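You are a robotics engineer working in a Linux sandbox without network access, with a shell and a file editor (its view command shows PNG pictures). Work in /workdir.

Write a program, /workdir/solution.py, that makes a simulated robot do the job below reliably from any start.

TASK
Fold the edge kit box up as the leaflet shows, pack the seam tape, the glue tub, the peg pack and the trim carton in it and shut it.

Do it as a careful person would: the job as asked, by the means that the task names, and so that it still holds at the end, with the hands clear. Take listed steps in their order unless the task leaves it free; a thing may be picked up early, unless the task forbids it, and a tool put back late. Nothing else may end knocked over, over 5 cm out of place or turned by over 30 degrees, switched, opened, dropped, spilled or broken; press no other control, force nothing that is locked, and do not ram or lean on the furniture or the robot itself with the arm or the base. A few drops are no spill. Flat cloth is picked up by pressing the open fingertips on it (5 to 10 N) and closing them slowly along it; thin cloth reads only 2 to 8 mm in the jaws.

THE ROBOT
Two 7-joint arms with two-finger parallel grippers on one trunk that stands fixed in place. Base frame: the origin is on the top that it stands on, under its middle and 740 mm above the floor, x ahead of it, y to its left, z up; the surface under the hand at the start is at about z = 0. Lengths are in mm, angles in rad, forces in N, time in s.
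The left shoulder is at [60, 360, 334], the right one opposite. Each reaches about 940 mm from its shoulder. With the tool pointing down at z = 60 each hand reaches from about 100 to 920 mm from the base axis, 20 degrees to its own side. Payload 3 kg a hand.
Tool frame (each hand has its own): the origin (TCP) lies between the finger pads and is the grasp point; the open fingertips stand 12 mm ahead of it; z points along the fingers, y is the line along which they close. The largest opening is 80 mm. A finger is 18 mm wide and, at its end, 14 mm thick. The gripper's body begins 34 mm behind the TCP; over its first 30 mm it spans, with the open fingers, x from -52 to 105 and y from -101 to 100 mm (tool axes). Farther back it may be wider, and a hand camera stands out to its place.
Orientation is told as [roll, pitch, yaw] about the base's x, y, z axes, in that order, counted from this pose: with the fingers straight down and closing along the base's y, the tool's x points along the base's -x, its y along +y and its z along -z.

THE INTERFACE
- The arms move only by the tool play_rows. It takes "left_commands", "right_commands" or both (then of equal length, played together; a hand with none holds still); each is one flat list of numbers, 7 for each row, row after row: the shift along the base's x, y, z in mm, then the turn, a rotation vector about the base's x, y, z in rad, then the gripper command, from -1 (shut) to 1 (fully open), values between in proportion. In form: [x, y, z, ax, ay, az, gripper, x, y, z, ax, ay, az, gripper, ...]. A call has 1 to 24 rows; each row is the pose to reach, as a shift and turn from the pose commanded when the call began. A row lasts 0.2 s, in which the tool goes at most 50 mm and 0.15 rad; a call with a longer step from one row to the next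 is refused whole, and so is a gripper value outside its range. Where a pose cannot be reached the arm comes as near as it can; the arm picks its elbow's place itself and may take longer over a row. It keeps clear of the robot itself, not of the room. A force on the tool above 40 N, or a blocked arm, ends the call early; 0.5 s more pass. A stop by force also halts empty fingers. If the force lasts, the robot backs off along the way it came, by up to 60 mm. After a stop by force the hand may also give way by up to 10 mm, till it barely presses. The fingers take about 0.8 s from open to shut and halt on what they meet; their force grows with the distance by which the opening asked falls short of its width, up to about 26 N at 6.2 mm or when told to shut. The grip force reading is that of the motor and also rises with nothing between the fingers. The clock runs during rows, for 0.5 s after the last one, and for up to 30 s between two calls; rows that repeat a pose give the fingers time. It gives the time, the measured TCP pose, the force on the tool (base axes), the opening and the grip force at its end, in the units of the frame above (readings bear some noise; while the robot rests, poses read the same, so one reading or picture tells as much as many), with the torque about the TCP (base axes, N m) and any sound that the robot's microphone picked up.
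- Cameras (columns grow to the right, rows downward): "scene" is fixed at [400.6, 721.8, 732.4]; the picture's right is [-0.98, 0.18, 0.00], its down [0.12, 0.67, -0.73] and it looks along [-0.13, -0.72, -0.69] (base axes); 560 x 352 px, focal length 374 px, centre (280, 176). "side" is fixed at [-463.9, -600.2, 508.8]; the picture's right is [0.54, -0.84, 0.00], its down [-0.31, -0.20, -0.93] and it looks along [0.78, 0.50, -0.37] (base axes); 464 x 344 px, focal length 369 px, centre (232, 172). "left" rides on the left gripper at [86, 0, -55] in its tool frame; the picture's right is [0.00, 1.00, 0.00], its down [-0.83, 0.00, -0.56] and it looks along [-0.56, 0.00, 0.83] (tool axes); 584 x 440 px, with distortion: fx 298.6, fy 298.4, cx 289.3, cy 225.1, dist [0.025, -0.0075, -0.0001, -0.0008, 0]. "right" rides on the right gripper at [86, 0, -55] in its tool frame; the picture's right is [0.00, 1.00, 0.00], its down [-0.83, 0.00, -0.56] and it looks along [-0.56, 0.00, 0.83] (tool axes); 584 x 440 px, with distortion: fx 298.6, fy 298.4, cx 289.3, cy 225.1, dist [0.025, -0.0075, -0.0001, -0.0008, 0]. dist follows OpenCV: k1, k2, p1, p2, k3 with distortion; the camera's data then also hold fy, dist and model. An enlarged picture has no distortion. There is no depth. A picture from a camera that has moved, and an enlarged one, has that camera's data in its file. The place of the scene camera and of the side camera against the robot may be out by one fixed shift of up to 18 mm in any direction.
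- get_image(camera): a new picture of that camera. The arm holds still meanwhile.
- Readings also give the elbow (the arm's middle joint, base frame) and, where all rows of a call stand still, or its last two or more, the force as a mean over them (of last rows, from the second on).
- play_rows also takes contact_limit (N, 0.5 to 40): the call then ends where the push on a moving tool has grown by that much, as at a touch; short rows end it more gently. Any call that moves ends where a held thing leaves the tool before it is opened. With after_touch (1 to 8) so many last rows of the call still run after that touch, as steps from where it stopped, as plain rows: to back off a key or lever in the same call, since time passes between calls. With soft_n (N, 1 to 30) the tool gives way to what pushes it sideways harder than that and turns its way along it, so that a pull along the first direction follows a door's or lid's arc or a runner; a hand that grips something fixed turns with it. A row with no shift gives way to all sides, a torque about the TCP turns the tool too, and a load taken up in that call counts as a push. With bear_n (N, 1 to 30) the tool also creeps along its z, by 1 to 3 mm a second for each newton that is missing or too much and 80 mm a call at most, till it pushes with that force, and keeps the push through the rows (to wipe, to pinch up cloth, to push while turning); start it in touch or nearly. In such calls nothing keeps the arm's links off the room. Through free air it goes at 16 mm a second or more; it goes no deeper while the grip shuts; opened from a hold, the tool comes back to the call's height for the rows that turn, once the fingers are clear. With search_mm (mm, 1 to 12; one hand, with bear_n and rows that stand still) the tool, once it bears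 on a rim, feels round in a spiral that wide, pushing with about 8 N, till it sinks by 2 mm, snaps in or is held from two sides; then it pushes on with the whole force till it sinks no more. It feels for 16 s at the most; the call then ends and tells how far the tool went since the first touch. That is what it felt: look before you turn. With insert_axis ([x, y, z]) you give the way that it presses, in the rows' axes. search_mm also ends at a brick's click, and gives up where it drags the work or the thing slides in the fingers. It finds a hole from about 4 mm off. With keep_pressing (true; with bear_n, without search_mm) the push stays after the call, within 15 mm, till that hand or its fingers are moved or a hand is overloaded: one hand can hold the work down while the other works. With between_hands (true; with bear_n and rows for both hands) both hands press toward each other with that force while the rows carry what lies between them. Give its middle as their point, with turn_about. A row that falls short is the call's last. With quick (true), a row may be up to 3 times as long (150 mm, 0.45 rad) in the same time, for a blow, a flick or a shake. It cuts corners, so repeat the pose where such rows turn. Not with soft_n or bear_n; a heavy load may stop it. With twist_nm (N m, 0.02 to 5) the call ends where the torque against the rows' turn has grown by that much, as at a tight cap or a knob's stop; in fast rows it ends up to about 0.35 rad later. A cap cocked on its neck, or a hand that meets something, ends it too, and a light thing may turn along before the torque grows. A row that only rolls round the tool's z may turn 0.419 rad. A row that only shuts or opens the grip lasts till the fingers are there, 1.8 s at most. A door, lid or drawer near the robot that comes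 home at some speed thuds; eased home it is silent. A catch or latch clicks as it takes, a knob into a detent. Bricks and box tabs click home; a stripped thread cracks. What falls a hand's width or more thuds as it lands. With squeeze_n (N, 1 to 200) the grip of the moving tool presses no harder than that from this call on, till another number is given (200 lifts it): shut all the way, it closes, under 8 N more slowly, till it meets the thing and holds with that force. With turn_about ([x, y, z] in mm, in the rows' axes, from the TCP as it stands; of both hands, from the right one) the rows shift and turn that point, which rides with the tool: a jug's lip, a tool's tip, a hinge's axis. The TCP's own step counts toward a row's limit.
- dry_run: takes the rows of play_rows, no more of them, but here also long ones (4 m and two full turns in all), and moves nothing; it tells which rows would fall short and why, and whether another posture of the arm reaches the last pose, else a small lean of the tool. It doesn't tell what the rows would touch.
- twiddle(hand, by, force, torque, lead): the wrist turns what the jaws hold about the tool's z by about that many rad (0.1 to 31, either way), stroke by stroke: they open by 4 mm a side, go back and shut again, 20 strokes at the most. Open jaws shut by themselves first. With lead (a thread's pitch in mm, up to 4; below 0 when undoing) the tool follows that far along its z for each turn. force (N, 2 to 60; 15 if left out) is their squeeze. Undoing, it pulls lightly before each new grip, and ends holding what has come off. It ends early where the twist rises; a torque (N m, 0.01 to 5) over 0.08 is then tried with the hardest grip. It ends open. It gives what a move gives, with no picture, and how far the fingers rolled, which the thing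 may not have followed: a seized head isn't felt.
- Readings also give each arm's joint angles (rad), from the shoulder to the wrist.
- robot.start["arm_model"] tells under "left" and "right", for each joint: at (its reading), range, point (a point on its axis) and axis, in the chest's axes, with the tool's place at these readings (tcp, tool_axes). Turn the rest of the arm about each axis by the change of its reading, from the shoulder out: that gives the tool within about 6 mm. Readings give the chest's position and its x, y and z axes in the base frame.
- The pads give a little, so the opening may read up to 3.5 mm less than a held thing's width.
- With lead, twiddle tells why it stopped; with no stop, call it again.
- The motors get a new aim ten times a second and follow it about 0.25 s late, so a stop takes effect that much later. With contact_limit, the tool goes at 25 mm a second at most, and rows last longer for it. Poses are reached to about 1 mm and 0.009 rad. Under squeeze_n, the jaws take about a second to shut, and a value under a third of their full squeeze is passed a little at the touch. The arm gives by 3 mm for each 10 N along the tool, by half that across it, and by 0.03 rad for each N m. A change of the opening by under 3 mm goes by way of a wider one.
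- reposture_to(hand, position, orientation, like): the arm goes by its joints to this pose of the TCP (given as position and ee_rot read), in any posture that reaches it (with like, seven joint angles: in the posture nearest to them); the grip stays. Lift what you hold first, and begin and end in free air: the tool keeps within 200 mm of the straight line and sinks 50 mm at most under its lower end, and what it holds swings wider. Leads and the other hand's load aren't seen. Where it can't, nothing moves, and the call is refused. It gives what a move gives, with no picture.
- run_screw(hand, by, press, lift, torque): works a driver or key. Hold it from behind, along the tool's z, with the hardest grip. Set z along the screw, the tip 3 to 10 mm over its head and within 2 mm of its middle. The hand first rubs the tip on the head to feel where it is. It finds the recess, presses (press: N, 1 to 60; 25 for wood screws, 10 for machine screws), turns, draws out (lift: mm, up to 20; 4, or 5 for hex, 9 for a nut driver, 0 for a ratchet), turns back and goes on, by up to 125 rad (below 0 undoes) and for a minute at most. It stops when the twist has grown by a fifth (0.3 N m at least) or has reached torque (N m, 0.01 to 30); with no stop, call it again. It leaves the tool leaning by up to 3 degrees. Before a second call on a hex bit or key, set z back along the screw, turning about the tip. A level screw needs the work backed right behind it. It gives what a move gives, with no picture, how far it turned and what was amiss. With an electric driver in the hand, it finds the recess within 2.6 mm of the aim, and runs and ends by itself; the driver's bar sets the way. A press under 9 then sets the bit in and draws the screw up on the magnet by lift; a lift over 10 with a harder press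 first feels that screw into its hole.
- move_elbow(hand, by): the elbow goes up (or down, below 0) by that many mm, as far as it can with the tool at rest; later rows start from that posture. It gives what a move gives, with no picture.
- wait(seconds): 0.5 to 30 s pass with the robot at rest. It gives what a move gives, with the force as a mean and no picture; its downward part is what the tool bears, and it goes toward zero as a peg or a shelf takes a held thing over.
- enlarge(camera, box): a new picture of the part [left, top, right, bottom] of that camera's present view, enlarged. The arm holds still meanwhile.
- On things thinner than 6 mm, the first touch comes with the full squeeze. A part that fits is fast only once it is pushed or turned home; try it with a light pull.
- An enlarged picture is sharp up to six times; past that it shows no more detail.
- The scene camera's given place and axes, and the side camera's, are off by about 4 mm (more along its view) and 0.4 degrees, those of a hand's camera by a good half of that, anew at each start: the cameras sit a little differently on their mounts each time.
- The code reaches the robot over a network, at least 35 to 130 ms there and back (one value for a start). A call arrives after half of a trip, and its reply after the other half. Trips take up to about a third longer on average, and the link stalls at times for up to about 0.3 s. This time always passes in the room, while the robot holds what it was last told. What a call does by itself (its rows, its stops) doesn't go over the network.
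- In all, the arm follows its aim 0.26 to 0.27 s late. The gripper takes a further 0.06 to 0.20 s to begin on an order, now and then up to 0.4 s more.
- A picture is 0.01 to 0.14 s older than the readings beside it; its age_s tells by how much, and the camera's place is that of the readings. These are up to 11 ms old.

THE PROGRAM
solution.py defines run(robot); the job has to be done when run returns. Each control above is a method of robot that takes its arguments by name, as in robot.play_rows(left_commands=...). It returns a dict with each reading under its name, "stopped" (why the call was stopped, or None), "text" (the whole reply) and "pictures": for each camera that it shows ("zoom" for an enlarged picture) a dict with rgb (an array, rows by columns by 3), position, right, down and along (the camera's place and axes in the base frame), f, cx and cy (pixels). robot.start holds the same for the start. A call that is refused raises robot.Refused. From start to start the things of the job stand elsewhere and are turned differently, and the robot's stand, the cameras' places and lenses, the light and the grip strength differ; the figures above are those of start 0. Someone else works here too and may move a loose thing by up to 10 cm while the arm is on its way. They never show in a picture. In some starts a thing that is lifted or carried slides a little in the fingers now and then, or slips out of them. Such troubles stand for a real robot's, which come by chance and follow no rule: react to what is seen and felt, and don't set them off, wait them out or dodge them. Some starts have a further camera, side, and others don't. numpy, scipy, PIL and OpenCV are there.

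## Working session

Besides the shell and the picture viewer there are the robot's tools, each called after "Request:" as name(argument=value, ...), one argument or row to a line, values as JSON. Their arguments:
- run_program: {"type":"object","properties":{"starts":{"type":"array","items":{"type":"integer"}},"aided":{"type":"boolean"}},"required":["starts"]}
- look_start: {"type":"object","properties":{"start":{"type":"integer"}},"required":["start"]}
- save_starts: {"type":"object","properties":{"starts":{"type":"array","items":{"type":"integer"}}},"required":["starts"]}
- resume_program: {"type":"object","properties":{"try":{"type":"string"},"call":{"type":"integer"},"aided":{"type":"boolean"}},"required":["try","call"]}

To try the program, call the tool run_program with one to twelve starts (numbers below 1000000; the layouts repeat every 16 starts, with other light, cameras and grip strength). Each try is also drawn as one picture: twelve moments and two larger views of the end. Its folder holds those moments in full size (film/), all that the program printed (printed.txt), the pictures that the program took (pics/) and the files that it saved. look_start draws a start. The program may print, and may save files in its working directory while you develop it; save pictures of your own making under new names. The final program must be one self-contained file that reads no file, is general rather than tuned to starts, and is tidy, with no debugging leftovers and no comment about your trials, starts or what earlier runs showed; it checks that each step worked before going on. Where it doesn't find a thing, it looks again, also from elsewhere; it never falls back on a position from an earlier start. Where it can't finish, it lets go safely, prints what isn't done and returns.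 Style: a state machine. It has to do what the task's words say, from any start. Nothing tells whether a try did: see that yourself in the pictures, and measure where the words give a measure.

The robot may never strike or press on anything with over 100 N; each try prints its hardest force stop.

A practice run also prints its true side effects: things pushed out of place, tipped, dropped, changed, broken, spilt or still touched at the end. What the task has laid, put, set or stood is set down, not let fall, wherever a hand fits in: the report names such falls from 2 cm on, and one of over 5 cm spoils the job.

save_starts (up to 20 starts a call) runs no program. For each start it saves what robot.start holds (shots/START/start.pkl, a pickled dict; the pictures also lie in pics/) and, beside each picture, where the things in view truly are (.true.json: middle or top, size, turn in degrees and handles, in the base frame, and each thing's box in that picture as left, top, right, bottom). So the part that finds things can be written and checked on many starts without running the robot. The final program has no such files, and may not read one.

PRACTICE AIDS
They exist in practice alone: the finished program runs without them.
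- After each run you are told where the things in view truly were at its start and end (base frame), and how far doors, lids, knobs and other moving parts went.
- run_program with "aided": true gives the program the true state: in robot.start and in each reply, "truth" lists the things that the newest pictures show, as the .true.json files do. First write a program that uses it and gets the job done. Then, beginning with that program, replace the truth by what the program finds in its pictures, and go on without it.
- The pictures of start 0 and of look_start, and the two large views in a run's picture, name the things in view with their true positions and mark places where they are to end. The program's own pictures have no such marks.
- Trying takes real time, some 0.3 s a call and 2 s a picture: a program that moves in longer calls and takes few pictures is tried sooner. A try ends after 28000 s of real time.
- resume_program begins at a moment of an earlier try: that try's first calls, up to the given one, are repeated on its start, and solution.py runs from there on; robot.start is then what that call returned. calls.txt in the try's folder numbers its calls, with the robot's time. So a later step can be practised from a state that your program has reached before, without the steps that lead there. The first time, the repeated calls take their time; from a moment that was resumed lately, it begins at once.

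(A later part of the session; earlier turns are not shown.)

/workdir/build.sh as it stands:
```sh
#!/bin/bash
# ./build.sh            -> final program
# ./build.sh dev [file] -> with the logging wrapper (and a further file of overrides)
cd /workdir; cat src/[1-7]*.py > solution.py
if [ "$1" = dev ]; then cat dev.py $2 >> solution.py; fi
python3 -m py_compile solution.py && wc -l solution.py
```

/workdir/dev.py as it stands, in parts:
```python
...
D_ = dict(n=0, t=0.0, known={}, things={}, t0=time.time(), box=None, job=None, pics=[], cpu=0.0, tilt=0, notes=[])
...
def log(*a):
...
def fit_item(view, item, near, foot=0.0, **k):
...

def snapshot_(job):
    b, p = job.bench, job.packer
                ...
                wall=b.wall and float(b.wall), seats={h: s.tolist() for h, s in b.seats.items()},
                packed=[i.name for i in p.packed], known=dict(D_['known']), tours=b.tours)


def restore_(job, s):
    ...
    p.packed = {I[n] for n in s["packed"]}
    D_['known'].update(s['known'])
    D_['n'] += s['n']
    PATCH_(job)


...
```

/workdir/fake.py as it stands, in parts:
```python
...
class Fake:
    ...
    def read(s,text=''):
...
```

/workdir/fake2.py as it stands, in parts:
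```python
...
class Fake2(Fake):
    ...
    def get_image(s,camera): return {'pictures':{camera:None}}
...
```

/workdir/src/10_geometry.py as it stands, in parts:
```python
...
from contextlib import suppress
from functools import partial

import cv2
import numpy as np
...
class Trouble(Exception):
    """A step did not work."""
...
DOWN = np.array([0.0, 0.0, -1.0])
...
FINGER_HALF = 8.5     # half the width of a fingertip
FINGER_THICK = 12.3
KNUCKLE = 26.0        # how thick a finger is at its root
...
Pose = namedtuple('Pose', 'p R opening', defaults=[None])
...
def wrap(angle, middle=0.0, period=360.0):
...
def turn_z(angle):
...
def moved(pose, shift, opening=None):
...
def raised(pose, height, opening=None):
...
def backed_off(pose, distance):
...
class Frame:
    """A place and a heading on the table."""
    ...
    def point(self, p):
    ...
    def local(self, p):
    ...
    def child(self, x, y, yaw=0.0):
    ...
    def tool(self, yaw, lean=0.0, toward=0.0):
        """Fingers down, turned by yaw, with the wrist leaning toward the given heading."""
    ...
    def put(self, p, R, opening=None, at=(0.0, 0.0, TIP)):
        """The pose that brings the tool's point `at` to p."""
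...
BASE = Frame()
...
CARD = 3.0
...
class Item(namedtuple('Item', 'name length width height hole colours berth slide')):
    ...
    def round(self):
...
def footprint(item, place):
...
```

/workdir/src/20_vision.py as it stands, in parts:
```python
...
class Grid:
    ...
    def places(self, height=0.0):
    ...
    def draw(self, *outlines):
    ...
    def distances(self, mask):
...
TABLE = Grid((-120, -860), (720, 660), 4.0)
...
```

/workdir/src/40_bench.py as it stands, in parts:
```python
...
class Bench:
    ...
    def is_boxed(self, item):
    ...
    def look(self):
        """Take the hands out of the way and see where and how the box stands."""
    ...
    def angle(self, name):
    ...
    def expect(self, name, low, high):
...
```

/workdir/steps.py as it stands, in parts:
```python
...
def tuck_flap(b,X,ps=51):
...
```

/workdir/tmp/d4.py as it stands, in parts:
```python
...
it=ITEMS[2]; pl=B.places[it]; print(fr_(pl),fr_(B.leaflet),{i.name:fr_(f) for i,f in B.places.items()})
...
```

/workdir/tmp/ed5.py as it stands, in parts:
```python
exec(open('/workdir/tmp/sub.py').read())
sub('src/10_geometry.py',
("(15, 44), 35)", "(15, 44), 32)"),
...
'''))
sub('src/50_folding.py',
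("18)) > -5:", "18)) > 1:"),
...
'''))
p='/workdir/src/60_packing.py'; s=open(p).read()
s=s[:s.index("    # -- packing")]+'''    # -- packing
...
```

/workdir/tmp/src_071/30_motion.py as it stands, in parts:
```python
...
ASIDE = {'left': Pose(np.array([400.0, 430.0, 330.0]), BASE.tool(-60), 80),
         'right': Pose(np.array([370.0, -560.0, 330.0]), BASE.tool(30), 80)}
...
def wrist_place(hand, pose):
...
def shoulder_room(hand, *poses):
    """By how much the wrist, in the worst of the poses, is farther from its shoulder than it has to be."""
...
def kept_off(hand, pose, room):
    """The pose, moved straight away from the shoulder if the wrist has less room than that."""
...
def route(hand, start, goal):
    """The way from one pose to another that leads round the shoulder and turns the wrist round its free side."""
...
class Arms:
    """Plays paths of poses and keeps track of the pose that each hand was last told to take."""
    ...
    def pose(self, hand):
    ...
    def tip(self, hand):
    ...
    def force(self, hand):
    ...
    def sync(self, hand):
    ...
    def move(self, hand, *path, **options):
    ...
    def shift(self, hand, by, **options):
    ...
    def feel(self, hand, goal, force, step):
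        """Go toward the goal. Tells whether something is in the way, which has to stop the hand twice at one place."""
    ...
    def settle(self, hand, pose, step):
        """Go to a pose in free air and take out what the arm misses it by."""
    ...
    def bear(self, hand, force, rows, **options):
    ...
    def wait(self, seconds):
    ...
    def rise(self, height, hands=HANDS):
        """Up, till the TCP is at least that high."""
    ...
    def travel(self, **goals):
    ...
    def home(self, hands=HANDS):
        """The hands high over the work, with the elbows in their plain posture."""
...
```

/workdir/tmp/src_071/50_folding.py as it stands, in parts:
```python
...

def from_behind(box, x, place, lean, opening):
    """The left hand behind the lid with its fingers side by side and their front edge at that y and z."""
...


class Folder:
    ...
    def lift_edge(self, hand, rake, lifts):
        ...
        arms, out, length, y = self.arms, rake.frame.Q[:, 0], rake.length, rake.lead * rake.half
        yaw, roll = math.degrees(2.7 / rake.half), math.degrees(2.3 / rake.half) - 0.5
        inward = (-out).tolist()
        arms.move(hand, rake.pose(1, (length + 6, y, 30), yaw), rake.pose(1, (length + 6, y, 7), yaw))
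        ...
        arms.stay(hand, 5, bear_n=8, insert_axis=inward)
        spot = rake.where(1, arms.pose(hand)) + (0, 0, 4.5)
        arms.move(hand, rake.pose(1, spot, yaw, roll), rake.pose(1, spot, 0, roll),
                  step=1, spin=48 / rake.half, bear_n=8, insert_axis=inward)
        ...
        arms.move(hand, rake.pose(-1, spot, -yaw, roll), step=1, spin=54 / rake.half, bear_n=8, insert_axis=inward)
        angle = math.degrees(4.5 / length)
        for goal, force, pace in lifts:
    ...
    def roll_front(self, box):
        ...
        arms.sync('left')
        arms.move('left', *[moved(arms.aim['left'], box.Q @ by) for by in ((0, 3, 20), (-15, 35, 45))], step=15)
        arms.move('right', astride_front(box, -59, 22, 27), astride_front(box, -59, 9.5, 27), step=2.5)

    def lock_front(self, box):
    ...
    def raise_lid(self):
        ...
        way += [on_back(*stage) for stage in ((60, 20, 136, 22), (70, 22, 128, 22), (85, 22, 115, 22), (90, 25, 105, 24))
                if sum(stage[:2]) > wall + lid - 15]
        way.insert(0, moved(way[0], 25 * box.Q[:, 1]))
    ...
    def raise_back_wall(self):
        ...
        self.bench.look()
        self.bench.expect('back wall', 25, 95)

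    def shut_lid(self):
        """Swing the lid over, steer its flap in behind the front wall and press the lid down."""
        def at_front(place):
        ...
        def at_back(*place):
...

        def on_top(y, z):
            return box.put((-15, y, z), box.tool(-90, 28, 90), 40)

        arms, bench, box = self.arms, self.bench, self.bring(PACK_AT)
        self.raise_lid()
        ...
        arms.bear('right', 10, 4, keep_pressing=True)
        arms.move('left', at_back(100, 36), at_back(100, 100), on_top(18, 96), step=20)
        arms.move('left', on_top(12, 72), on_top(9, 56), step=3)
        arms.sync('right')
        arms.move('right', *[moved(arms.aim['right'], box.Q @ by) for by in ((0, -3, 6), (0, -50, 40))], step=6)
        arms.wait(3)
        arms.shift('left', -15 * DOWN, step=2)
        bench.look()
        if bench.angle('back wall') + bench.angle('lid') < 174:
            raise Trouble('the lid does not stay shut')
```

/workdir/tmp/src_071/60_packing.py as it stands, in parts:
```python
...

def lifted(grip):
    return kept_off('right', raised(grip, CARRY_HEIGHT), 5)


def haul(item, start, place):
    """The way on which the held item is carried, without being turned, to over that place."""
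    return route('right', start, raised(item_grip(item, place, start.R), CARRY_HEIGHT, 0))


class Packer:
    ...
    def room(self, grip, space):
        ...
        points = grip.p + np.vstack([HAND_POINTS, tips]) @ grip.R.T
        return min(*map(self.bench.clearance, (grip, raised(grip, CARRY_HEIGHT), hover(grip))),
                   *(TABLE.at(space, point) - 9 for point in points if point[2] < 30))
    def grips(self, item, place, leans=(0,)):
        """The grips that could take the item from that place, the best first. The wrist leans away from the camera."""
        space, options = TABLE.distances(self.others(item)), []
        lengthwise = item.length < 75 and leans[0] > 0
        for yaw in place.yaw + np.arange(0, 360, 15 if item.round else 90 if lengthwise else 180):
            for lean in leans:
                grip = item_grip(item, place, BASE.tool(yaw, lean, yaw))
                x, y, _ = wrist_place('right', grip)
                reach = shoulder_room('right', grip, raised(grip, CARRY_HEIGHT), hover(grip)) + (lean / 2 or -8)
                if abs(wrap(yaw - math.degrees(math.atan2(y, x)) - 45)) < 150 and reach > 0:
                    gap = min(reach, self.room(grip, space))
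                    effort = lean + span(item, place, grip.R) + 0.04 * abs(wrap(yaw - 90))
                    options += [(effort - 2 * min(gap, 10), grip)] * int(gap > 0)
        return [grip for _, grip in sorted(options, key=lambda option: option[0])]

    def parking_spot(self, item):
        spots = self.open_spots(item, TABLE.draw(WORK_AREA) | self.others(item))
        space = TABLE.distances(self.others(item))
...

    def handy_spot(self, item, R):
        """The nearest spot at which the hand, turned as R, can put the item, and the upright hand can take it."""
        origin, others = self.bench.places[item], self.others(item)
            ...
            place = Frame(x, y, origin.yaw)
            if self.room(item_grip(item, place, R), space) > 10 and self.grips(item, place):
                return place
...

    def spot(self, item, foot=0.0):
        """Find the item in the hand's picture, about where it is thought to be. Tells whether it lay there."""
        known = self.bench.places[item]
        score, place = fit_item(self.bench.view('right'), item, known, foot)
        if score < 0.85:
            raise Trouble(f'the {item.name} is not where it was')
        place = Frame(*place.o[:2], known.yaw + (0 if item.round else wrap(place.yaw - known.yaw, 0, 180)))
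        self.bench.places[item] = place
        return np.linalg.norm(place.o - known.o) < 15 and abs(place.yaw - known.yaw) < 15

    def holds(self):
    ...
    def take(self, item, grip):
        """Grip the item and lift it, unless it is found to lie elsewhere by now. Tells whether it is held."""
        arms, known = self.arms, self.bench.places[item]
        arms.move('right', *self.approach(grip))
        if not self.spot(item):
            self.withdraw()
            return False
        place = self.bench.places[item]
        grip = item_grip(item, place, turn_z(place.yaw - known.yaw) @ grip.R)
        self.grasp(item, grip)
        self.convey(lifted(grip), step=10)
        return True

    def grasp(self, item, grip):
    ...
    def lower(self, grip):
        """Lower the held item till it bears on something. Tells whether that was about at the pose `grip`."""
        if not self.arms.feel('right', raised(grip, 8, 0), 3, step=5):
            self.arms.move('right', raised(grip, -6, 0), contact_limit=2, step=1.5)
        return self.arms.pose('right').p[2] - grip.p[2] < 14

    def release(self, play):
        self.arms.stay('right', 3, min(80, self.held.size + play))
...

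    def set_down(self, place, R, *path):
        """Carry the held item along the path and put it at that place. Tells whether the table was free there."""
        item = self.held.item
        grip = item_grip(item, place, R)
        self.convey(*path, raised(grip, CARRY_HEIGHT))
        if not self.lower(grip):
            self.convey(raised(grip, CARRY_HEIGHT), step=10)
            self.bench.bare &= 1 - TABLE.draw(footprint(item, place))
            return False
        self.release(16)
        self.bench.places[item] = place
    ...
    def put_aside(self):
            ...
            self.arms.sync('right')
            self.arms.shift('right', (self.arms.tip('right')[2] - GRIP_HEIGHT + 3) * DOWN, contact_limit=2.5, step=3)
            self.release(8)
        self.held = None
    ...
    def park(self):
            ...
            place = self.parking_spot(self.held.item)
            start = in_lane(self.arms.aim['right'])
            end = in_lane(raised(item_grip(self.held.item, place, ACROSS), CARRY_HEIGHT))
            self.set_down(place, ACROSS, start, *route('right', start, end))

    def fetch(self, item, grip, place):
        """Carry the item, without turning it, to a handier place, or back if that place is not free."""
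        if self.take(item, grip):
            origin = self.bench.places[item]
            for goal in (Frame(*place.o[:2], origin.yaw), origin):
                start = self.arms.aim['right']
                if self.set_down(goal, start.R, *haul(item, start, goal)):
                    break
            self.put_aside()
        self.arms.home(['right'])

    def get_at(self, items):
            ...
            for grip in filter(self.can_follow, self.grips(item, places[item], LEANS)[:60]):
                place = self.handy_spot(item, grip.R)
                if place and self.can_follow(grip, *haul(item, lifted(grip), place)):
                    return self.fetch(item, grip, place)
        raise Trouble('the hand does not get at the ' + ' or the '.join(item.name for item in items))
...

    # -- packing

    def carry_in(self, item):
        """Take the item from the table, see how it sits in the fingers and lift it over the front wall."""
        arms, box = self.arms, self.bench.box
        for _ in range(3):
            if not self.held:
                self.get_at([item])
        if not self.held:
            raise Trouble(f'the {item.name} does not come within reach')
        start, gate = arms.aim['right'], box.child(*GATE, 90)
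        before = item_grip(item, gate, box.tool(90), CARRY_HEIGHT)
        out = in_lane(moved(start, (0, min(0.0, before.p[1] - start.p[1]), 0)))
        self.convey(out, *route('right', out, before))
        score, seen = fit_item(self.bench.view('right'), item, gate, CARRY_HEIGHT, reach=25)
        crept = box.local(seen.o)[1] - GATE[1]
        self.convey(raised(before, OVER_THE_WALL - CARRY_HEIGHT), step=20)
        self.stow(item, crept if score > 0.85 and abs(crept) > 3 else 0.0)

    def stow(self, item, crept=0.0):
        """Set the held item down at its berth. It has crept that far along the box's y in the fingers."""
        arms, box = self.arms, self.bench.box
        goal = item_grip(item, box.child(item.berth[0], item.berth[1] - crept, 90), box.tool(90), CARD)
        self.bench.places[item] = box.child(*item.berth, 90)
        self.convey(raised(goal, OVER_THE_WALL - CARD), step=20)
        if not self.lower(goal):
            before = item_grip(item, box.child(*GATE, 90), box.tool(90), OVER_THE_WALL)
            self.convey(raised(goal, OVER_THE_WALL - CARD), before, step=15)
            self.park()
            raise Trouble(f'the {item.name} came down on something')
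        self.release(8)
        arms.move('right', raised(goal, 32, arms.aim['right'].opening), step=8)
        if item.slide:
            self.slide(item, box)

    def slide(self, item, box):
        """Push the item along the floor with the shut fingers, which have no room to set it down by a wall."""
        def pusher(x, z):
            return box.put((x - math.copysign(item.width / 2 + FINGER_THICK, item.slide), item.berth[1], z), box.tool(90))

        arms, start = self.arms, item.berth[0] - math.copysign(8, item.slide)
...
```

View /workdir/tmp/v.png

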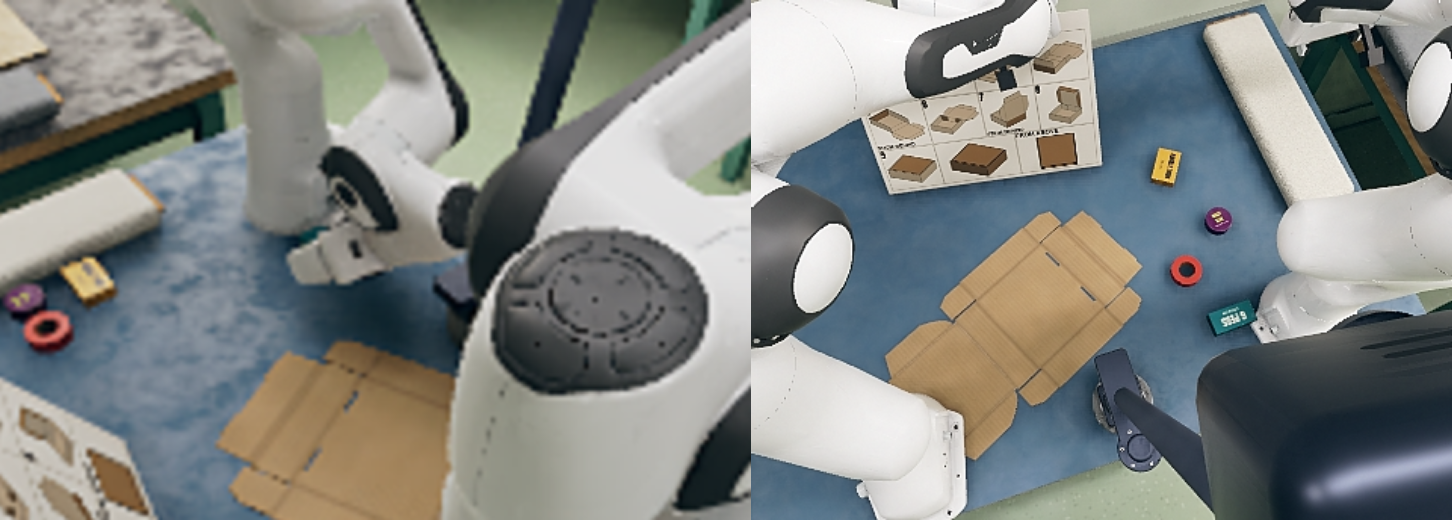

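```bash
cd /workdir && cat > tmp/x1.py <<'EOF'
def run(robot):
    robot.start = {**robot.start, **robot.wait(seconds=0.5)}
    arms = Arms(robot); arms.aim['right'] = arms.aim['right']._replace(opening=0)
    def show(tag):
        r = robot.get_image(camera='right'); t = [x for x in r['truth'] if x['name'] == 'peg pack']
        print(tag, arms.tip('right'), arms.force('right'), np.array(arms.reply['right_ft_torque']) * 10, t and (t[0]['centre'], t[0]['tilt'], t[0]['foot_top_z'], t[0]['yaw']))
    print(arms.pose('right').R.round(2).tolist())
    show('gripped')
    for k in range(4):
        arms.shift('right', (0, 0, 8), step=4); show('up')
    robot.get_image(camera='scene')
    arms.shift('right', (100, 25, 0), step=20); show('away')
EOF
./build.sh dev tmp/x1.py
```

```text
1996 solution.py
```

Request:
resume_program(
  try="071_start16",
  call=102,
  aided=true,
)

```text
start 16: the program ran to its end; ended at 177 s after 13 calls; force stops 0; side effects: kb pegs is still touched; picture: runs/074_start16/film.png
truly, at the start (base frame, mm): edge kit box middle [216.0, 85.0, 2.0], turned 27.0 degrees; seam tape middle [191.0, -189.0, 10.0], turned -6.0 degrees; edge kit box inside top [215.0, 87.0, 3.0], turned 27.0 degrees; glue tub middle [266.0, -281.0, 12.0], turned -82.0 degrees; peg pack middle [83.0, -235.0, 11.0], turned 92.0 degrees; trim carton middle [406.0, -227.0, 10.0], turned 148.0 degrees; fabric bolt middle [464.0, -480.0, 20.0], turned -89.0 degrees; box leaflet middle [580.0, 83.0, 133.0], turned -99.0 degrees; edge kit box right front ear middle [363.0, 40.0, 2.0], turned to -0.0 degrees (shut 90.0, open 0.0); edge kit box right side middle [315.0, 135.0, 2.0], turned to 0.0 degrees (shut 90.0, open 0.0); edge kit box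 inner wall middle [289.0, -59.0, 2.0], turned to 0.0 degrees (shut 90.0, open 0.0); edge kit box wall top middle [276.0, -34.0, 2.0], turned to -0.0 degrees (shut 90.0, open 0.0); edge kit box front wall middle [264.0, -10.0, 2.0], turned to -0.0 degrees (shut 90.0, open 0.0); edge kit box right back ear middle [267.0, 230.0, 2.0], turned to 0.0 degrees (shut 90.0, open 0.0)
truly, at the end (base frame, mm): edge kit box middle [216.0, 85.0, 2.0], turned 27.0 degrees; seam tape middle [452.0, -317.0, 10.0], turned -5.0 degrees; edge kit box inside top [215.0, 87.0, 3.0], turned 27.0 degrees; glue tub middle [455.0, -381.0, 12.0], turned -82.0 degrees; peg pack middle [181.0, -207.0, 39.0], turned 93.0 degrees; trim carton middle [372.0, -371.0, 10.0], turned 90.0 degrees; edge kit box left front ear middle [165.0, -61.0, 2.0], turned to -0.0 degrees (shut 90.0, open 0.0); edge kit box inner wall middle [289.0, -59.0, 2.0], turned to 0.0 degrees (shut 90.0, open 0.0); edge kit box wall top middle [276.0, -34.0, 2.0], turned to -0.0 degrees (shut 90.0, open 0.0); edge kit box front wall middle [264.0, -10.0, 2.0], turned to -0.0 degrees (shut 90.0, open 0.0); edge kit box left side middle [116.0, 35.0, 2.0], turned to 0.0 degrees (shut 90.0, open 0.0); edge kit box right front ear middle [363.0, 40.0, 2.0], turned to -0.0 degrees (shut 90.0, open 0.0); edge kit box left back ear middle [69.0, 129.0, 2.0], turned to 0.0 degrees (shut 90.0, open 0.0); edge kit box right side middle [315.0, 135.0, 2.0], turned to 0.0 degrees (shut 90.0, open 0.0); edge kit box back wall middle [167.0, 180.0, 2.0], turned to -0.0 degrees (shut 90.0, open 0.0); edge kit box right lid wing middle [210.0, 318.0, 2.0], turned to 0.0 degrees (shut 90.0, open 0.0)
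truly, parts that move: edge kit box right front ear turns from 90 (shut) to 0 (open) degrees: -0 at the start, -0 to -0 on the way, -0 at the end; edge kit box right side turns from 90 (shut) to 0 (open) degrees: 0 at the start, 0 to 0 on the way, 0 at the end; edge kit box inner wall turns from 90 (shut) to 0 (open) degrees: 0 at the start, 0 to 0 on the way, 0 at the end; edge kit box wall top turns from 90 (shut) to 0 (open) degrees: -0 at the start, -0 to -0 on the way, -0 at the end; edge kit box front wall turns from 90 (shut) to 0 (open) degrees: -0 at the start, -0 to -0 on the way, -0 at the end; edge kit box right back ear turns from 90 (shut) to 0 (open) degrees: 0 at the start, 0 to 0 on the way, 0 at the end; edge kit box back wall turns from 90 (shut) to 0 (open) degrees: -0 at the start, -0 to -0 on the way, -0 at the end; edge kit box right lid wing turns from 90 (shut) to 0 (open) degrees: 0 at the start, 0 to 0 on the way, 0 at the end
[[0.03, -1.0, 0.04], [-0.61, -0.05, -0.79], [0.79, 0.0, -0.61]]
gripped [  82.3 -237.5   12.5] [-0.2 -0.  -0.1] [-0.2  0.   0. ] ([82.0, -235.0, 11.0], 0, [0.0, 22.0], 93.0)
up [  81.2 -238.    20.9] [ 0.5 -0.4 -0.5] [ 0.2 -0.1 -0.4] ([81.0, -236.0, 19.0], 0, [8.0, 30.0], 93.0)
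up [  81.2 -237.7   26.7] [ 0.1  0.6 -5. ] [ 1.9 -1.  -0.3] ([81.0, -235.0, 25.0], 2, [12.0, 37.0], 93.0)
up [  82.4 -238.2   35.8] [ 2.4  1.  -1.7] [ 1.  -0.8  0.1] ([82.0, -234.0, 32.0], 12, [13.0, 51.0], 93.0)
up [  82.3 -238.3   43.7] [ 4.7  0.9 -2. ] [ 0.8 -0.9  1.4] ([82.0, -234.0, 39.0], 21, [14.0, 63.0], 93.0)
away [ 181.5 -212.8   45. ] [ 0.1  0.6 -0.4] [ 0.   0.2 -0.2] ([181.0, -207.0, 39.0], 27, [11.0, 68.0], 93.0)
```

```bash
cd /workdir && python3 - <<'EOF'
exec(open('/workdir/tmp/sub.py').read())
s=open('src/60_packing.py').read()
a=s.index("    # -- packing\n")
s=s[:a]+'''    # -- packing

    def carry_in(self, item):
        """Take the item from the table, see how it sits in the fingers and lift it over the front wall."""
        arms, box = self.arms, self.bench.box
        for _ in range(3):
            if not self.held:
                self.get_at([item])
        if not self.held:
            raise Trouble(f'the {item.name} does not come within reach')
        start, gate = arms.aim['right'], box.child(*GATE, 90)
        before = item_grip(item, gate, box.tool(90), CARRY_HEIGHT)
        out = in_lane(moved(start, (0, min(0.0, before.p[1] - start.p[1]), 0)))
        self.convey(out, *route('right', out, before))
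        crept = held_offset(self.bench.view('right'), item, gate, CARRY_HEIGHT)
        self.convey(raised(before, OVER_THE_WALL - CARRY_HEIGHT), step=20)
        self.stow(item, crept if abs(crept) > 3 else 0)

    def stow(self, item, crept=0):
        """Set the held item down at its berth. It has crept that far along the box's y in the fingers."""
        arms, box = self.arms, self.bench.box
        goal = item_grip(item, box.child(item.berth[0], item.berth[1] - crept, 90), box.tool(90), CARD)
        self.bench.places[item] = box.child(*item.berth, 90)
        self.convey(raised(goal, OVER_THE_WALL - CARD), step=20)
        if not self.lower(goal):
            before = item_grip(item, box.child(*GATE, 90), box.tool(90), OVER_THE_WALL)
            self.convey(raised(goal, OVER_THE_WALL - CARD), before, step=15)
            self.park()
            raise Trouble(f'the {item.name} came down on something')
        self.release(8)
        arms.move('right', raised(goal, 32, arms.aim['right'].opening), step=8)

    def look_in(self, item):
        """Find the item in the box, and with it those that are packed already."""
        self.arms.rise(100, ['right'])
        for station in ((0, 0, 170), (35, -30, 150), (10, 30, 195)):
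            self.arms.travel(right=self.bench.box.put(station, self.bench.box.tool(90), 80))
            view = self.bench.view('right')
            if self.spot(view, item, CARD):
                for other in self.packed:
                    self.spot(view, other, CARD)
                return
        raise Trouble(f'the {item.name} is not seen in the box')

    def is_at_berth(self, item, distance, angle):
        box, place = self.bench.box, self.bench.places[item]
        turned = not item.round and abs(wrap(place.yaw - box.yaw - 90, 0, 180)) > angle
        return np.abs(box.local(place.o)[:2] - item.berth).max() < distance and not turned

    def grip_in_box(self, item):
        """A grip on the item where it lies in the box, if the fingers have room for one."""
        box, place, space = self.bench.box, self.bench.places[item], TABLE.distances(self.others(item))
        yaws = (90, 75, 105, 60, 120, 45, 135, 30, 150, 15, 0) if item.round else [wrap(place.yaw - box.yaw, 80, 180)]
        for yaw in yaws:
            grip = item_grip(item, place, box.tool(yaw), CARD)._replace(opening=item.width + 10)
            knuckles = [(x, s * (grip.opening / 2 + KNUCKLE), 0) for x in (-FINGER_HALF, FINGER_HALF) for s in (-1, 1)]
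            x, y, _ = box.local(grip.p + knuckles @ grip.R.T).T
            if np.abs(x).max() < 84 and np.abs(y).max() < 73 and self.room(grip, space) > 0:
                return grip
        return None

    def drag(self, item):
        """Draw the item off the walls, toward its berth, with the fingertips on its top."""
        arms, box, place = self.arms, self.bench.box, self.bench.places[item]
        here = box.local(place.o)
        way = (*item.berth, 0) - here
        out = -here / max(1.0, np.linalg.norm(here)) * (item.width + item.hole) / 4 * item.round
        along_front = 73 - abs(here[1]) < 84 - abs(here[0])
        top = box.put(here + out - (CARD + item.height) * DOWN, box.tool(90 if along_front else 0), 0)
        arms.travel(right=raised(top, 50))
        if not arms.feel('right', raised(top, -6), 2, step=3):
            raise Trouble(f'the fingers missed the {item.name}')
        arms.bear('right', 4, 3)
        way *= min(1.0, 28 / np.linalg.norm(way))
        arms.shift('right', box.Q @ way, step=3, bear_n=4, insert_axis=DOWN.tolist())
        self.bench.places[item] = Frame(*box.point(here + way)[:2], place.yaw)

    def stow_again(self, item):
        """Take up an item that lies amiss in the box and set it down anew, or else make room for the fingers."""
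        grip = self.grip_in_box(item)
        if grip:
            self.arms.travel(right=raised(grip, 70))
            self.grasp(item, grip)
            self.convey(raised(grip, OVER_THE_WALL - CARD), step=10)
            self.stow(item)
        else:
            self.drag(item)
        self.look_in(item)

    def slide(self, item):
        """Push the item along the floor with the shut fingers, which have no room to set it down by a wall."""
        def pusher(x, z):
            return box.put((x - way * (item.width / 2 + FINGER_THICK), y, z), box.tool(90), 0)

        arms, box, way = self.arms, self.bench.box, math.copysign(1, item.slide)
        start, y, _ = box.local(self.bench.places[item].o) - (8 * way, 0, 0)
        arms.move('right', pusher(start, 100), pusher(start, 42), step=20)
        if arms.feel('right', pusher(start, 11), 3, step=5):
            raise Trouble(f'a finger came down on the {item.name}')
        arms.feel('right', pusher(item.berth[0] + item.slide, 11), 4, step=4)
        arms.shift('right', -3 * way * box.Q[:, 0], step=3)
        self.bench.places[item] = box.child(item.berth[0] + item.slide, y, 90)
        self.look_in(item)

    def pack(self, item):
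        """An item that is in the box beforehand may have fallen there, so it is set down anew."""
        fallen = self.bench.is_boxed(item)
        if not fallen:
            self.carry_in(item)
        self.look_in(item)
        for attempt in range(4):
            if fallen and attempt == 0 or not self.is_at_berth(item, 4.5 + attempt, 8):
                self.stow_again(item)
        if item.slide and self.is_at_berth(item, 12, 12):
            self.slide(item)
        x, y, _ = self.bench.box.local(footprint(item, self.bench.places[item])).T
        if np.abs(x).max() > 81 or y.min() < -68 or y.max() > 80:
            raise Trouble(f'the {item.name} is in the way of the lid')
        self.packed.add(item)
        self.bench.look()

'''
open('src/60_packing.py','w').write(s)
sub('src/60_packing.py',
('''def lifted(grip):
    return kept_off('right', raised(grip, CARRY_HEIGHT), 5)


def haul(item, start, place):
    """The way on which the held item is carried, without being turned, to over that place."""
    return route('right', start, raised(item_grip(item, place, start.R), CARRY_HEIGHT, 0))
''','''def carried(grip, origin, place):
    """The grip, moved along with its item from one place to another."""
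    return Pose(place.point(origin.local(grip.p)), place.Q @ origin.Q.T @ grip.R, grip.opening)


def lifted(grip):
    """The item is drawn out the way that the hand came, where nothing overhangs it."""
    return kept_off('right', backed_off(grip, CARRY_HEIGHT / -grip.R[2, 2]), 5)


def haul(start, grip):
    """The way on which the held item is carried to over the place where that grip sets it down."""
    return route('right', start, raised(grip, CARRY_HEIGHT, 0))
'''),
("(grip, raised(grip, CARRY_HEIGHT), hover(grip))),","(grip, lifted(grip), hover(grip))),"),
('''        space, options = TABLE.distances(self.others(item)), []
        lengthwise = item.length < 75 and leans[0] > 0
        for yaw in place.yaw + np.arange(0, 360, 15 if item.round else 90 if lengthwise else 180):
            for lean in leans:
                grip = item_grip(item, place, BASE.tool(yaw, lean, yaw))
                x, y, _ = wrist_place('right', grip)
                reach = shoulder_room('right', grip, raised(grip, CARRY_HEIGHT), hover(grip)) + (lean / 2 or -8)
                if abs(wrap(yaw - math.degrees(math.atan2(y, x)) - 45)) < 150 and reach > 0:
                    gap = min(reach, self.room(grip, space))
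                    effort = lean + span(item, place, grip.R) + 0.04 * abs(wrap(yaw - 90))
                    options += [(effort - 2 * min(gap, 10), grip)] * int(gap > 0)
''','''        space, options = TABLE.distances(self.others(item)), []
        holds = [(yaw, 0) for yaw in range(0, 360, 15 if item.round else 180)]
        if leans[0] and not item.round:
            holds += [(yaw, share * (item.length / 2 - 16)) for yaw in (0, 180) for share in (-1, -0.5, 0.5, 1)]
            holds += [(yaw, 0) for yaw in (90, 270) if item.length < 75]
        for (yaw, offset), lean in product(holds, leans):
            yaw += place.yaw
            grip = item_grip(item, place.child(offset, 0), BASE.tool(yaw, lean, yaw))
            x, y, _ = wrist_place('right', grip)
            reach = shoulder_room('right', grip, backed_off(grip, CARRY_HEIGHT), hover(grip)) + (lean / 2 or -8)
            if abs(wrap(yaw - math.degrees(math.atan2(y, x)) - 45)) < 150 and reach > 0:
                gap = min(reach, self.room(grip, space))
                effort = lean + span(item, place, grip.R) + 0.04 * abs(wrap(yaw - 90)) + abs(offset) / 3
                options += [(effort - 2 * min(gap, 10), grip)] * int(gap > 0)
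'''),
('''    def handy_spot(self, item, R):
        """The nearest spot at which the hand, turned as R, can put the item, and the upright hand can take it."""''',
'''    def handy_spot(self, item, grip):
        """The nearest spot at which that grip can put the item without turning it, and the upright hand can take it."""'''),
("self.room(item_grip(item, place, R), space) > 10 and","self.room(carried(grip, origin, place), space) > 10 and"),
('''    def spot(self, item, foot=0.0):
        """Find the item in the hand's picture, about where it is thought to be. Tells whether it lay there."""
        known = self.bench.places[item]
        score, place = fit_item(self.bench.view('right'), item, known, foot)
        if score < 0.85:
            raise Trouble(f'the {item.name} is not where it was')
        place = Frame(*place.o[:2], known.yaw + (0 if item.round else wrap(place.yaw - known.yaw, 0, 180)))
        self.bench.places[item] = place
        return np.linalg.norm(place.o - known.o) < 15 and abs(place.yaw - known.yaw) < 15
''','''    def spot(self, view, item, foot=0.0):
        """Find the item in the picture, about where it is thought to be. Tells whether it is seen."""
        known = self.bench.places[item]
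        score, place = fit_item(view, item, known, foot)
        if score > 0.95:
            yaw = known.yaw if item.round else wrap(place.yaw, known.yaw, 180)
            self.bench.places[item] = Frame(*place.o[:2], yaw)
        return score > 0.95

    def look_at(self, item):
        if not self.spot(self.bench.view('right'), item):
            raise Trouble(f'the {item.name} is not where it was')
        return self.bench.places[item]
'''),
('''        """Grip the item and lift it, unless it is found to lie elsewhere by now. Tells whether it is held."""
        arms, known = self.arms, self.bench.places[item]
        arms.move('right', *self.approach(grip))
        if not self.spot(item):
            self.withdraw()
            return False
        place = self.bench.places[item]
        grip = item_grip(item, place, turn_z(place.yaw - known.yaw) @ grip.R)
        self.grasp(item, grip)
        self.convey(lifted(grip), step=10)
        return True
''','''        """Grip the item and lift it, unless it is found to lie elsewhere by now. Gives the grip that holds it."""
        known = self.bench.places[item]
        self.arms.move('right', *self.approach(grip))
        place = self.look_at(item)
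        if np.linalg.norm(place.o - known.o) > 15 or abs(place.yaw - known.yaw) > 15:
            self.withdraw()
            return None
        grip = carried(grip, known, place)
        self.grasp(item, grip)
        self.convey(lifted(grip), step=10)
        return grip
'''),
('''        """Lower the held item till it bears on something. Tells whether that was about at the pose `grip`."""
        if not self.arms.feel('right', raised(grip, 8, 0), 3, step=5):
''','''        """Lower the held item till it bears on something. Tells whether that was about at the pose `grip`.

        An item that hangs aslant touches early, and a firmer push sets it right.
        """
        if not all(self.arms.feel('right', raised(grip, 8, 0), force, step) for force, step in ((3, 5), (8, 2))):
'''),
('''    def set_down(self, place, R, *path):
        """Carry the held item along the path and put it at that place. Tells whether the table was free there."""
        item = self.held.item
        grip = item_grip(item, place, R)
''','''    def set_down(self, place, grip, *path):
        """Carry the held item along the path and put it at that place, if the table turns out to be free there."""
        item = self.held.item
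'''),
('''            self.bench.bare &= 1 - TABLE.draw(footprint(item, place))
            return False
''','''            self.bench.bare &= 1 - TABLE.draw(footprint(item, place))
            return
'''),
('''        self.spot(item)
        self.withdraw()
        return True
''','''        self.look_at(item)
        self.withdraw()
'''),
('''            self.arms.shift('right', (self.arms.tip('right')[2] - GRIP_HEIGHT + 3) * DOWN, contact_limit=2.5, step=3)
''','''            self.lower(raised(self.arms.aim['right'], GRIP_HEIGHT + CARD - self.arms.tip('right')[2]))
'''),
('''            start = in_lane(self.arms.aim['right'])
            end = in_lane(raised(item_grip(self.held.item, place, ACROSS), CARRY_HEIGHT))
            self.set_down(place, ACROSS, start, *route('right', start, end))

    def fetch(self, item, grip, place):
        """Carry the item, without turning it, to a handier place, or back if that place is not free."""
        if self.take(item, grip):
            origin = self.bench.places[item]
            for goal in (Frame(*place.o[:2], origin.yaw), origin):
                start = self.arms.aim['right']
                if self.set_down(goal, start.R, *haul(item, start, goal)):
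                    break
            self.put_aside()
        self.arms.home(['right'])
''','''            start, grip = in_lane(self.arms.aim['right']), item_grip(self.held.item, place, ACROSS)
            self.set_down(place, grip, start, *haul(start, in_lane(grip)))

    def fetch(self, item, grip, place):
        """Carry the item, without turning it, to that handier place, or to another if that one is not free."""
        grip, origin = self.take(item, grip), self.bench.places[item]
        while self.held:
            if not place:
                raise Trouble(f'there is no room for the {item.name}')
            place = Frame(*place.o[:2], origin.yaw)
            goal = carried(grip, origin, place)
            self.set_down(place, goal, *haul(self.arms.aim['right'], goal))
            place = self.held and self.handy_spot(item, grip)
        self.arms.home(['right'])
'''),
('''                place = self.handy_spot(item, grip.R)
                if place and self.can_follow(grip, *haul(item, lifted(grip), place)):
''','''                place = self.handy_spot(item, grip)
                if place and self.can_follow(grip, *haul(lifted(grip), carried(grip, places[item], place))):
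'''))
sub('src/10_geometry.py',("from functools import partial\n","from functools import partial\nfrom itertools import product\n"))
sub('src/50_folding.py',
("""        yaw, roll = math.degrees(2.7 / rake.half), math.degrees(2.3 / rake.half) - 0.5
""","""        rise = max(4.5, length / 14)
        yaw, roll = math.degrees(2.7 / rake.half), math.degrees(0.51 * rise / rake.half) - 0.5
"""),
("+ (0, 0, 4.5)\n","+ (0, 0, rise)\n"),
("angle = math.degrees(4.5 / length)","angle = math.degrees(rise / length)"),
("""(-15, 35, 45))], step=15)
""","""(-15, 35, 45))], step=15)
        arms.travel(left=ASIDE['left'])
"""),
("""                if sum(stage[:2]) > wall + lid - 15]""","""                if sum(stage[:2]) > min(110, wall + lid - 15)]"""),
("expect('back wall', 25, 95)","expect('back wall', 18, 95)"),
('''def from_behind(''','''def on_top(box, y, z):
    return box.put((-15, y, z), box.tool(-90, 28, 90), 40)


def from_behind('''),
('''    def shut_lid(self):
        """Swing the lid over, steer its flap in behind the front wall and press the lid down."""''',
'''    def tuck_flap(self):
        """Swing the lid over and steer its flap in behind the front wall. Gives the place of the box."""'''),
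('''        def on_top(y, z):
            return box.put((-15, y, z), box.tool(-90, 28, 90), 40)

''',''),
('''        arms.move('left', at_back(100, 36), at_back(100, 100), on_top(18, 96), step=20)
        arms.move('left', on_top(12, 72), on_top(9, 56), step=3)
        arms.sync('right')
        arms.move('right', *[moved(arms.aim['right'], box.Q @ by) for by in ((0, -3, 6), (0, -50, 40))], step=6)
        arms.wait(3)
        arms.shift('left', -15 * DOWN, step=2)
        bench.look()
        if bench.angle('back wall') + bench.angle('lid') < 174:
            raise Trouble('the lid does not stay shut')
''','''        arms.move('left', at_back(100, 36), at_back(100, 100), on_top(box, 18, 96), step=20)
        arms.move('left', on_top(box, 12, 72), on_top(box, 11, 66), step=3)
        arms.sync('right')
        arms.move('right', *[moved(arms.aim['right'], box.Q @ by) for by in ((0, -3, 6), (0, -50, 40))], step=6)
        return box

    def shut_lid(self):
        """The flap has to spring against the front wall before the lid goes down, or it lands on what is packed."""
        arms, bench, box = self.arms, self.bench, self.bench.box
        if bench.angle('back wall') + bench.angle('lid') < 165:
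            box = self.tuck_flap()
        else:
            arms.travel(left=on_top(box, 11, 100))
        arms.settle('left', on_top(box, 11, 66), step=10)
        arms.move('left', on_top(box, 9, 55), step=2)
        arms.wait(3)
        blocked = arms.force('left')[2] > 6
        arms.shift('left', -15 * DOWN, step=2)
        bench.look()
        if blocked or bench.angle('back wall') + bench.angle('lid') < 177:
            raise Trouble('the lid does not stay shut')
'''))
sub('dev.py',("packed=[i.name for i in p.packed],","packed=[i.name for i in p.packed], casts={h: np.array(c).tolist() for h, c in b.casts.items()},"),
("    D_['known'].update(s['known'])\n","    b.casts = s.get('casts', b.casts)\n    D_['known'].update(s['known'])\n"),
("def snapshot_(job):","""plain_offset_ = held_offset


def held_offset(view, item, place, foot):
    o, x = plain_offset_(view, item, place, foot), D_['things'].get(item.name)
    log(f'  HELD {item.name} {o}', x and f'true {place.local(x["centre"])[0]:.1f} z{x["foot_top_z"]} tilt{x["tilt"]}', 'pic', D_['pics'][-1:])
    return o


def snapshot_(job):"""))
EOF
sed -n 84,100p fake2.py | cut -c1-260; cat fk.sh; cat tmp/d4.py | head -30
```

```text
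    ob=[Frame(*x['centre'][:2],x['yaw']).point([(*p,0) for p in rectangle(-x['size'][0]/2,x['size'][0]/2,-x['size'][1]/2,x['size'][1]/2)]) for x in bolt]
    if r.show: print([(x['name'],x['centre'],x['size'],x['yaw']) for x in bolt])
    edge=min([x['centre'][1]-85 for x in bolt if x['centre'][1]<-300 and x['size'][0]*x['size'][1]>40000] or [-860]); bare&=P[...,1]>edge
    ob+=[self.leaflet.point([(*p,0) for p in LEAFLET])]+[Frame(60,y).point([(*p,0) for p in circle(85)]) for y in(360,-360)]
    self.bare=np.uint8(bare)&(1-TABLE.draw(*ob))
    D_['fit']=Fit(self.box,{},0,0)
def find_box(self,views): self.folds={**self.folds,**self.hoped}; self.hoped={}; return True
Bench.survey=survey; Bench.find_box=find_box; Bench.view=lambda self,h:None; Packer.spot=lambda self,*a:True; Packer.holds=lambda s:bool(s.held); Bench.find_items=lambda *a:None
if __name__=='__main__':
    STOP_AT_=os.environ.get('STOP')
    for n in map(int,sys.argv[1:]):
        r=Fake2(n); r.wall=664 if n in(4,8,10) else 712; r.show=os.environ.get('SHOW'); D_['job']=None; print('## layout',n); run(r)
        job=D_['job']; print('   t',round(r.t),*[f'{i.name}{fr_(f)}' for i,f in job.bench.places.items()])
        for (at,key),(d,what,full) in r.marks.items(): print(f'   {key} {d:.0f} {what} @ {full} |{at.split("|")[1]}')
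#!/bin/bash
cd /workdir
(timeout 570 python3 fake2.py 0 1 2 3 4 5 6 7 > tmp/a.txt 2>&1 & timeout 570 python3 fake2.py 8 9 10 11 12 13 14 15 > tmp/b.txt 2>&1; wait)
cat tmp/a.txt tmp/b.txt | grep -v "^ *File\|^ *[~^]\|^    [a-z]" | sed -e 's/seam tape/T/g;s/glue tub/G/g;s/peg pack/P/g;s/trim carton/C/g;s/\.0//g;s/ |clear the table//' | cut -c1-150 | head -${1:-90}
import sys,os; sys.path.insert(0,'/workdir')
exec(open('/workdir/fake2.py').read().split("if __name__")[0])
STOP_AT_='clear the table'
r=Fake2(1); r.show=0; run(r); job=D_['job']; P=job.packer; B=job.bench
s=pickle.load(open('/workdir/runs/068_start1/snaps.pkl','rb'))[2]; restore_(job,s)
it=ITEMS[2]; pl=B.places[it]; print(fr_(pl),fr_(B.leaflet),{i.name:fr_(f) for i,f in B.places.items()})
space=TABLE.distances(P.others(it))
for yaw in pl.yaw+np.array([0,180]):
    for lean in (0,14,22,30,42):
        g=item_grip(it,pl,BASE.tool(yaw,lean,yaw)); x,y,_=wrist_place('right',g)
        print(round(yaw),lean,round(wrap(yaw - math.degrees(math.atan2(y, x)) - 45)),[round(v) for v in (shoulder_room('right',g,raised(g,32),hover(g)),B.clearance(g),B.clearance(raised(g,32)),B.clearance(hover(g)),P.room(g,space))])
print(len(P.grips(it,pl,LEANS)))
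```

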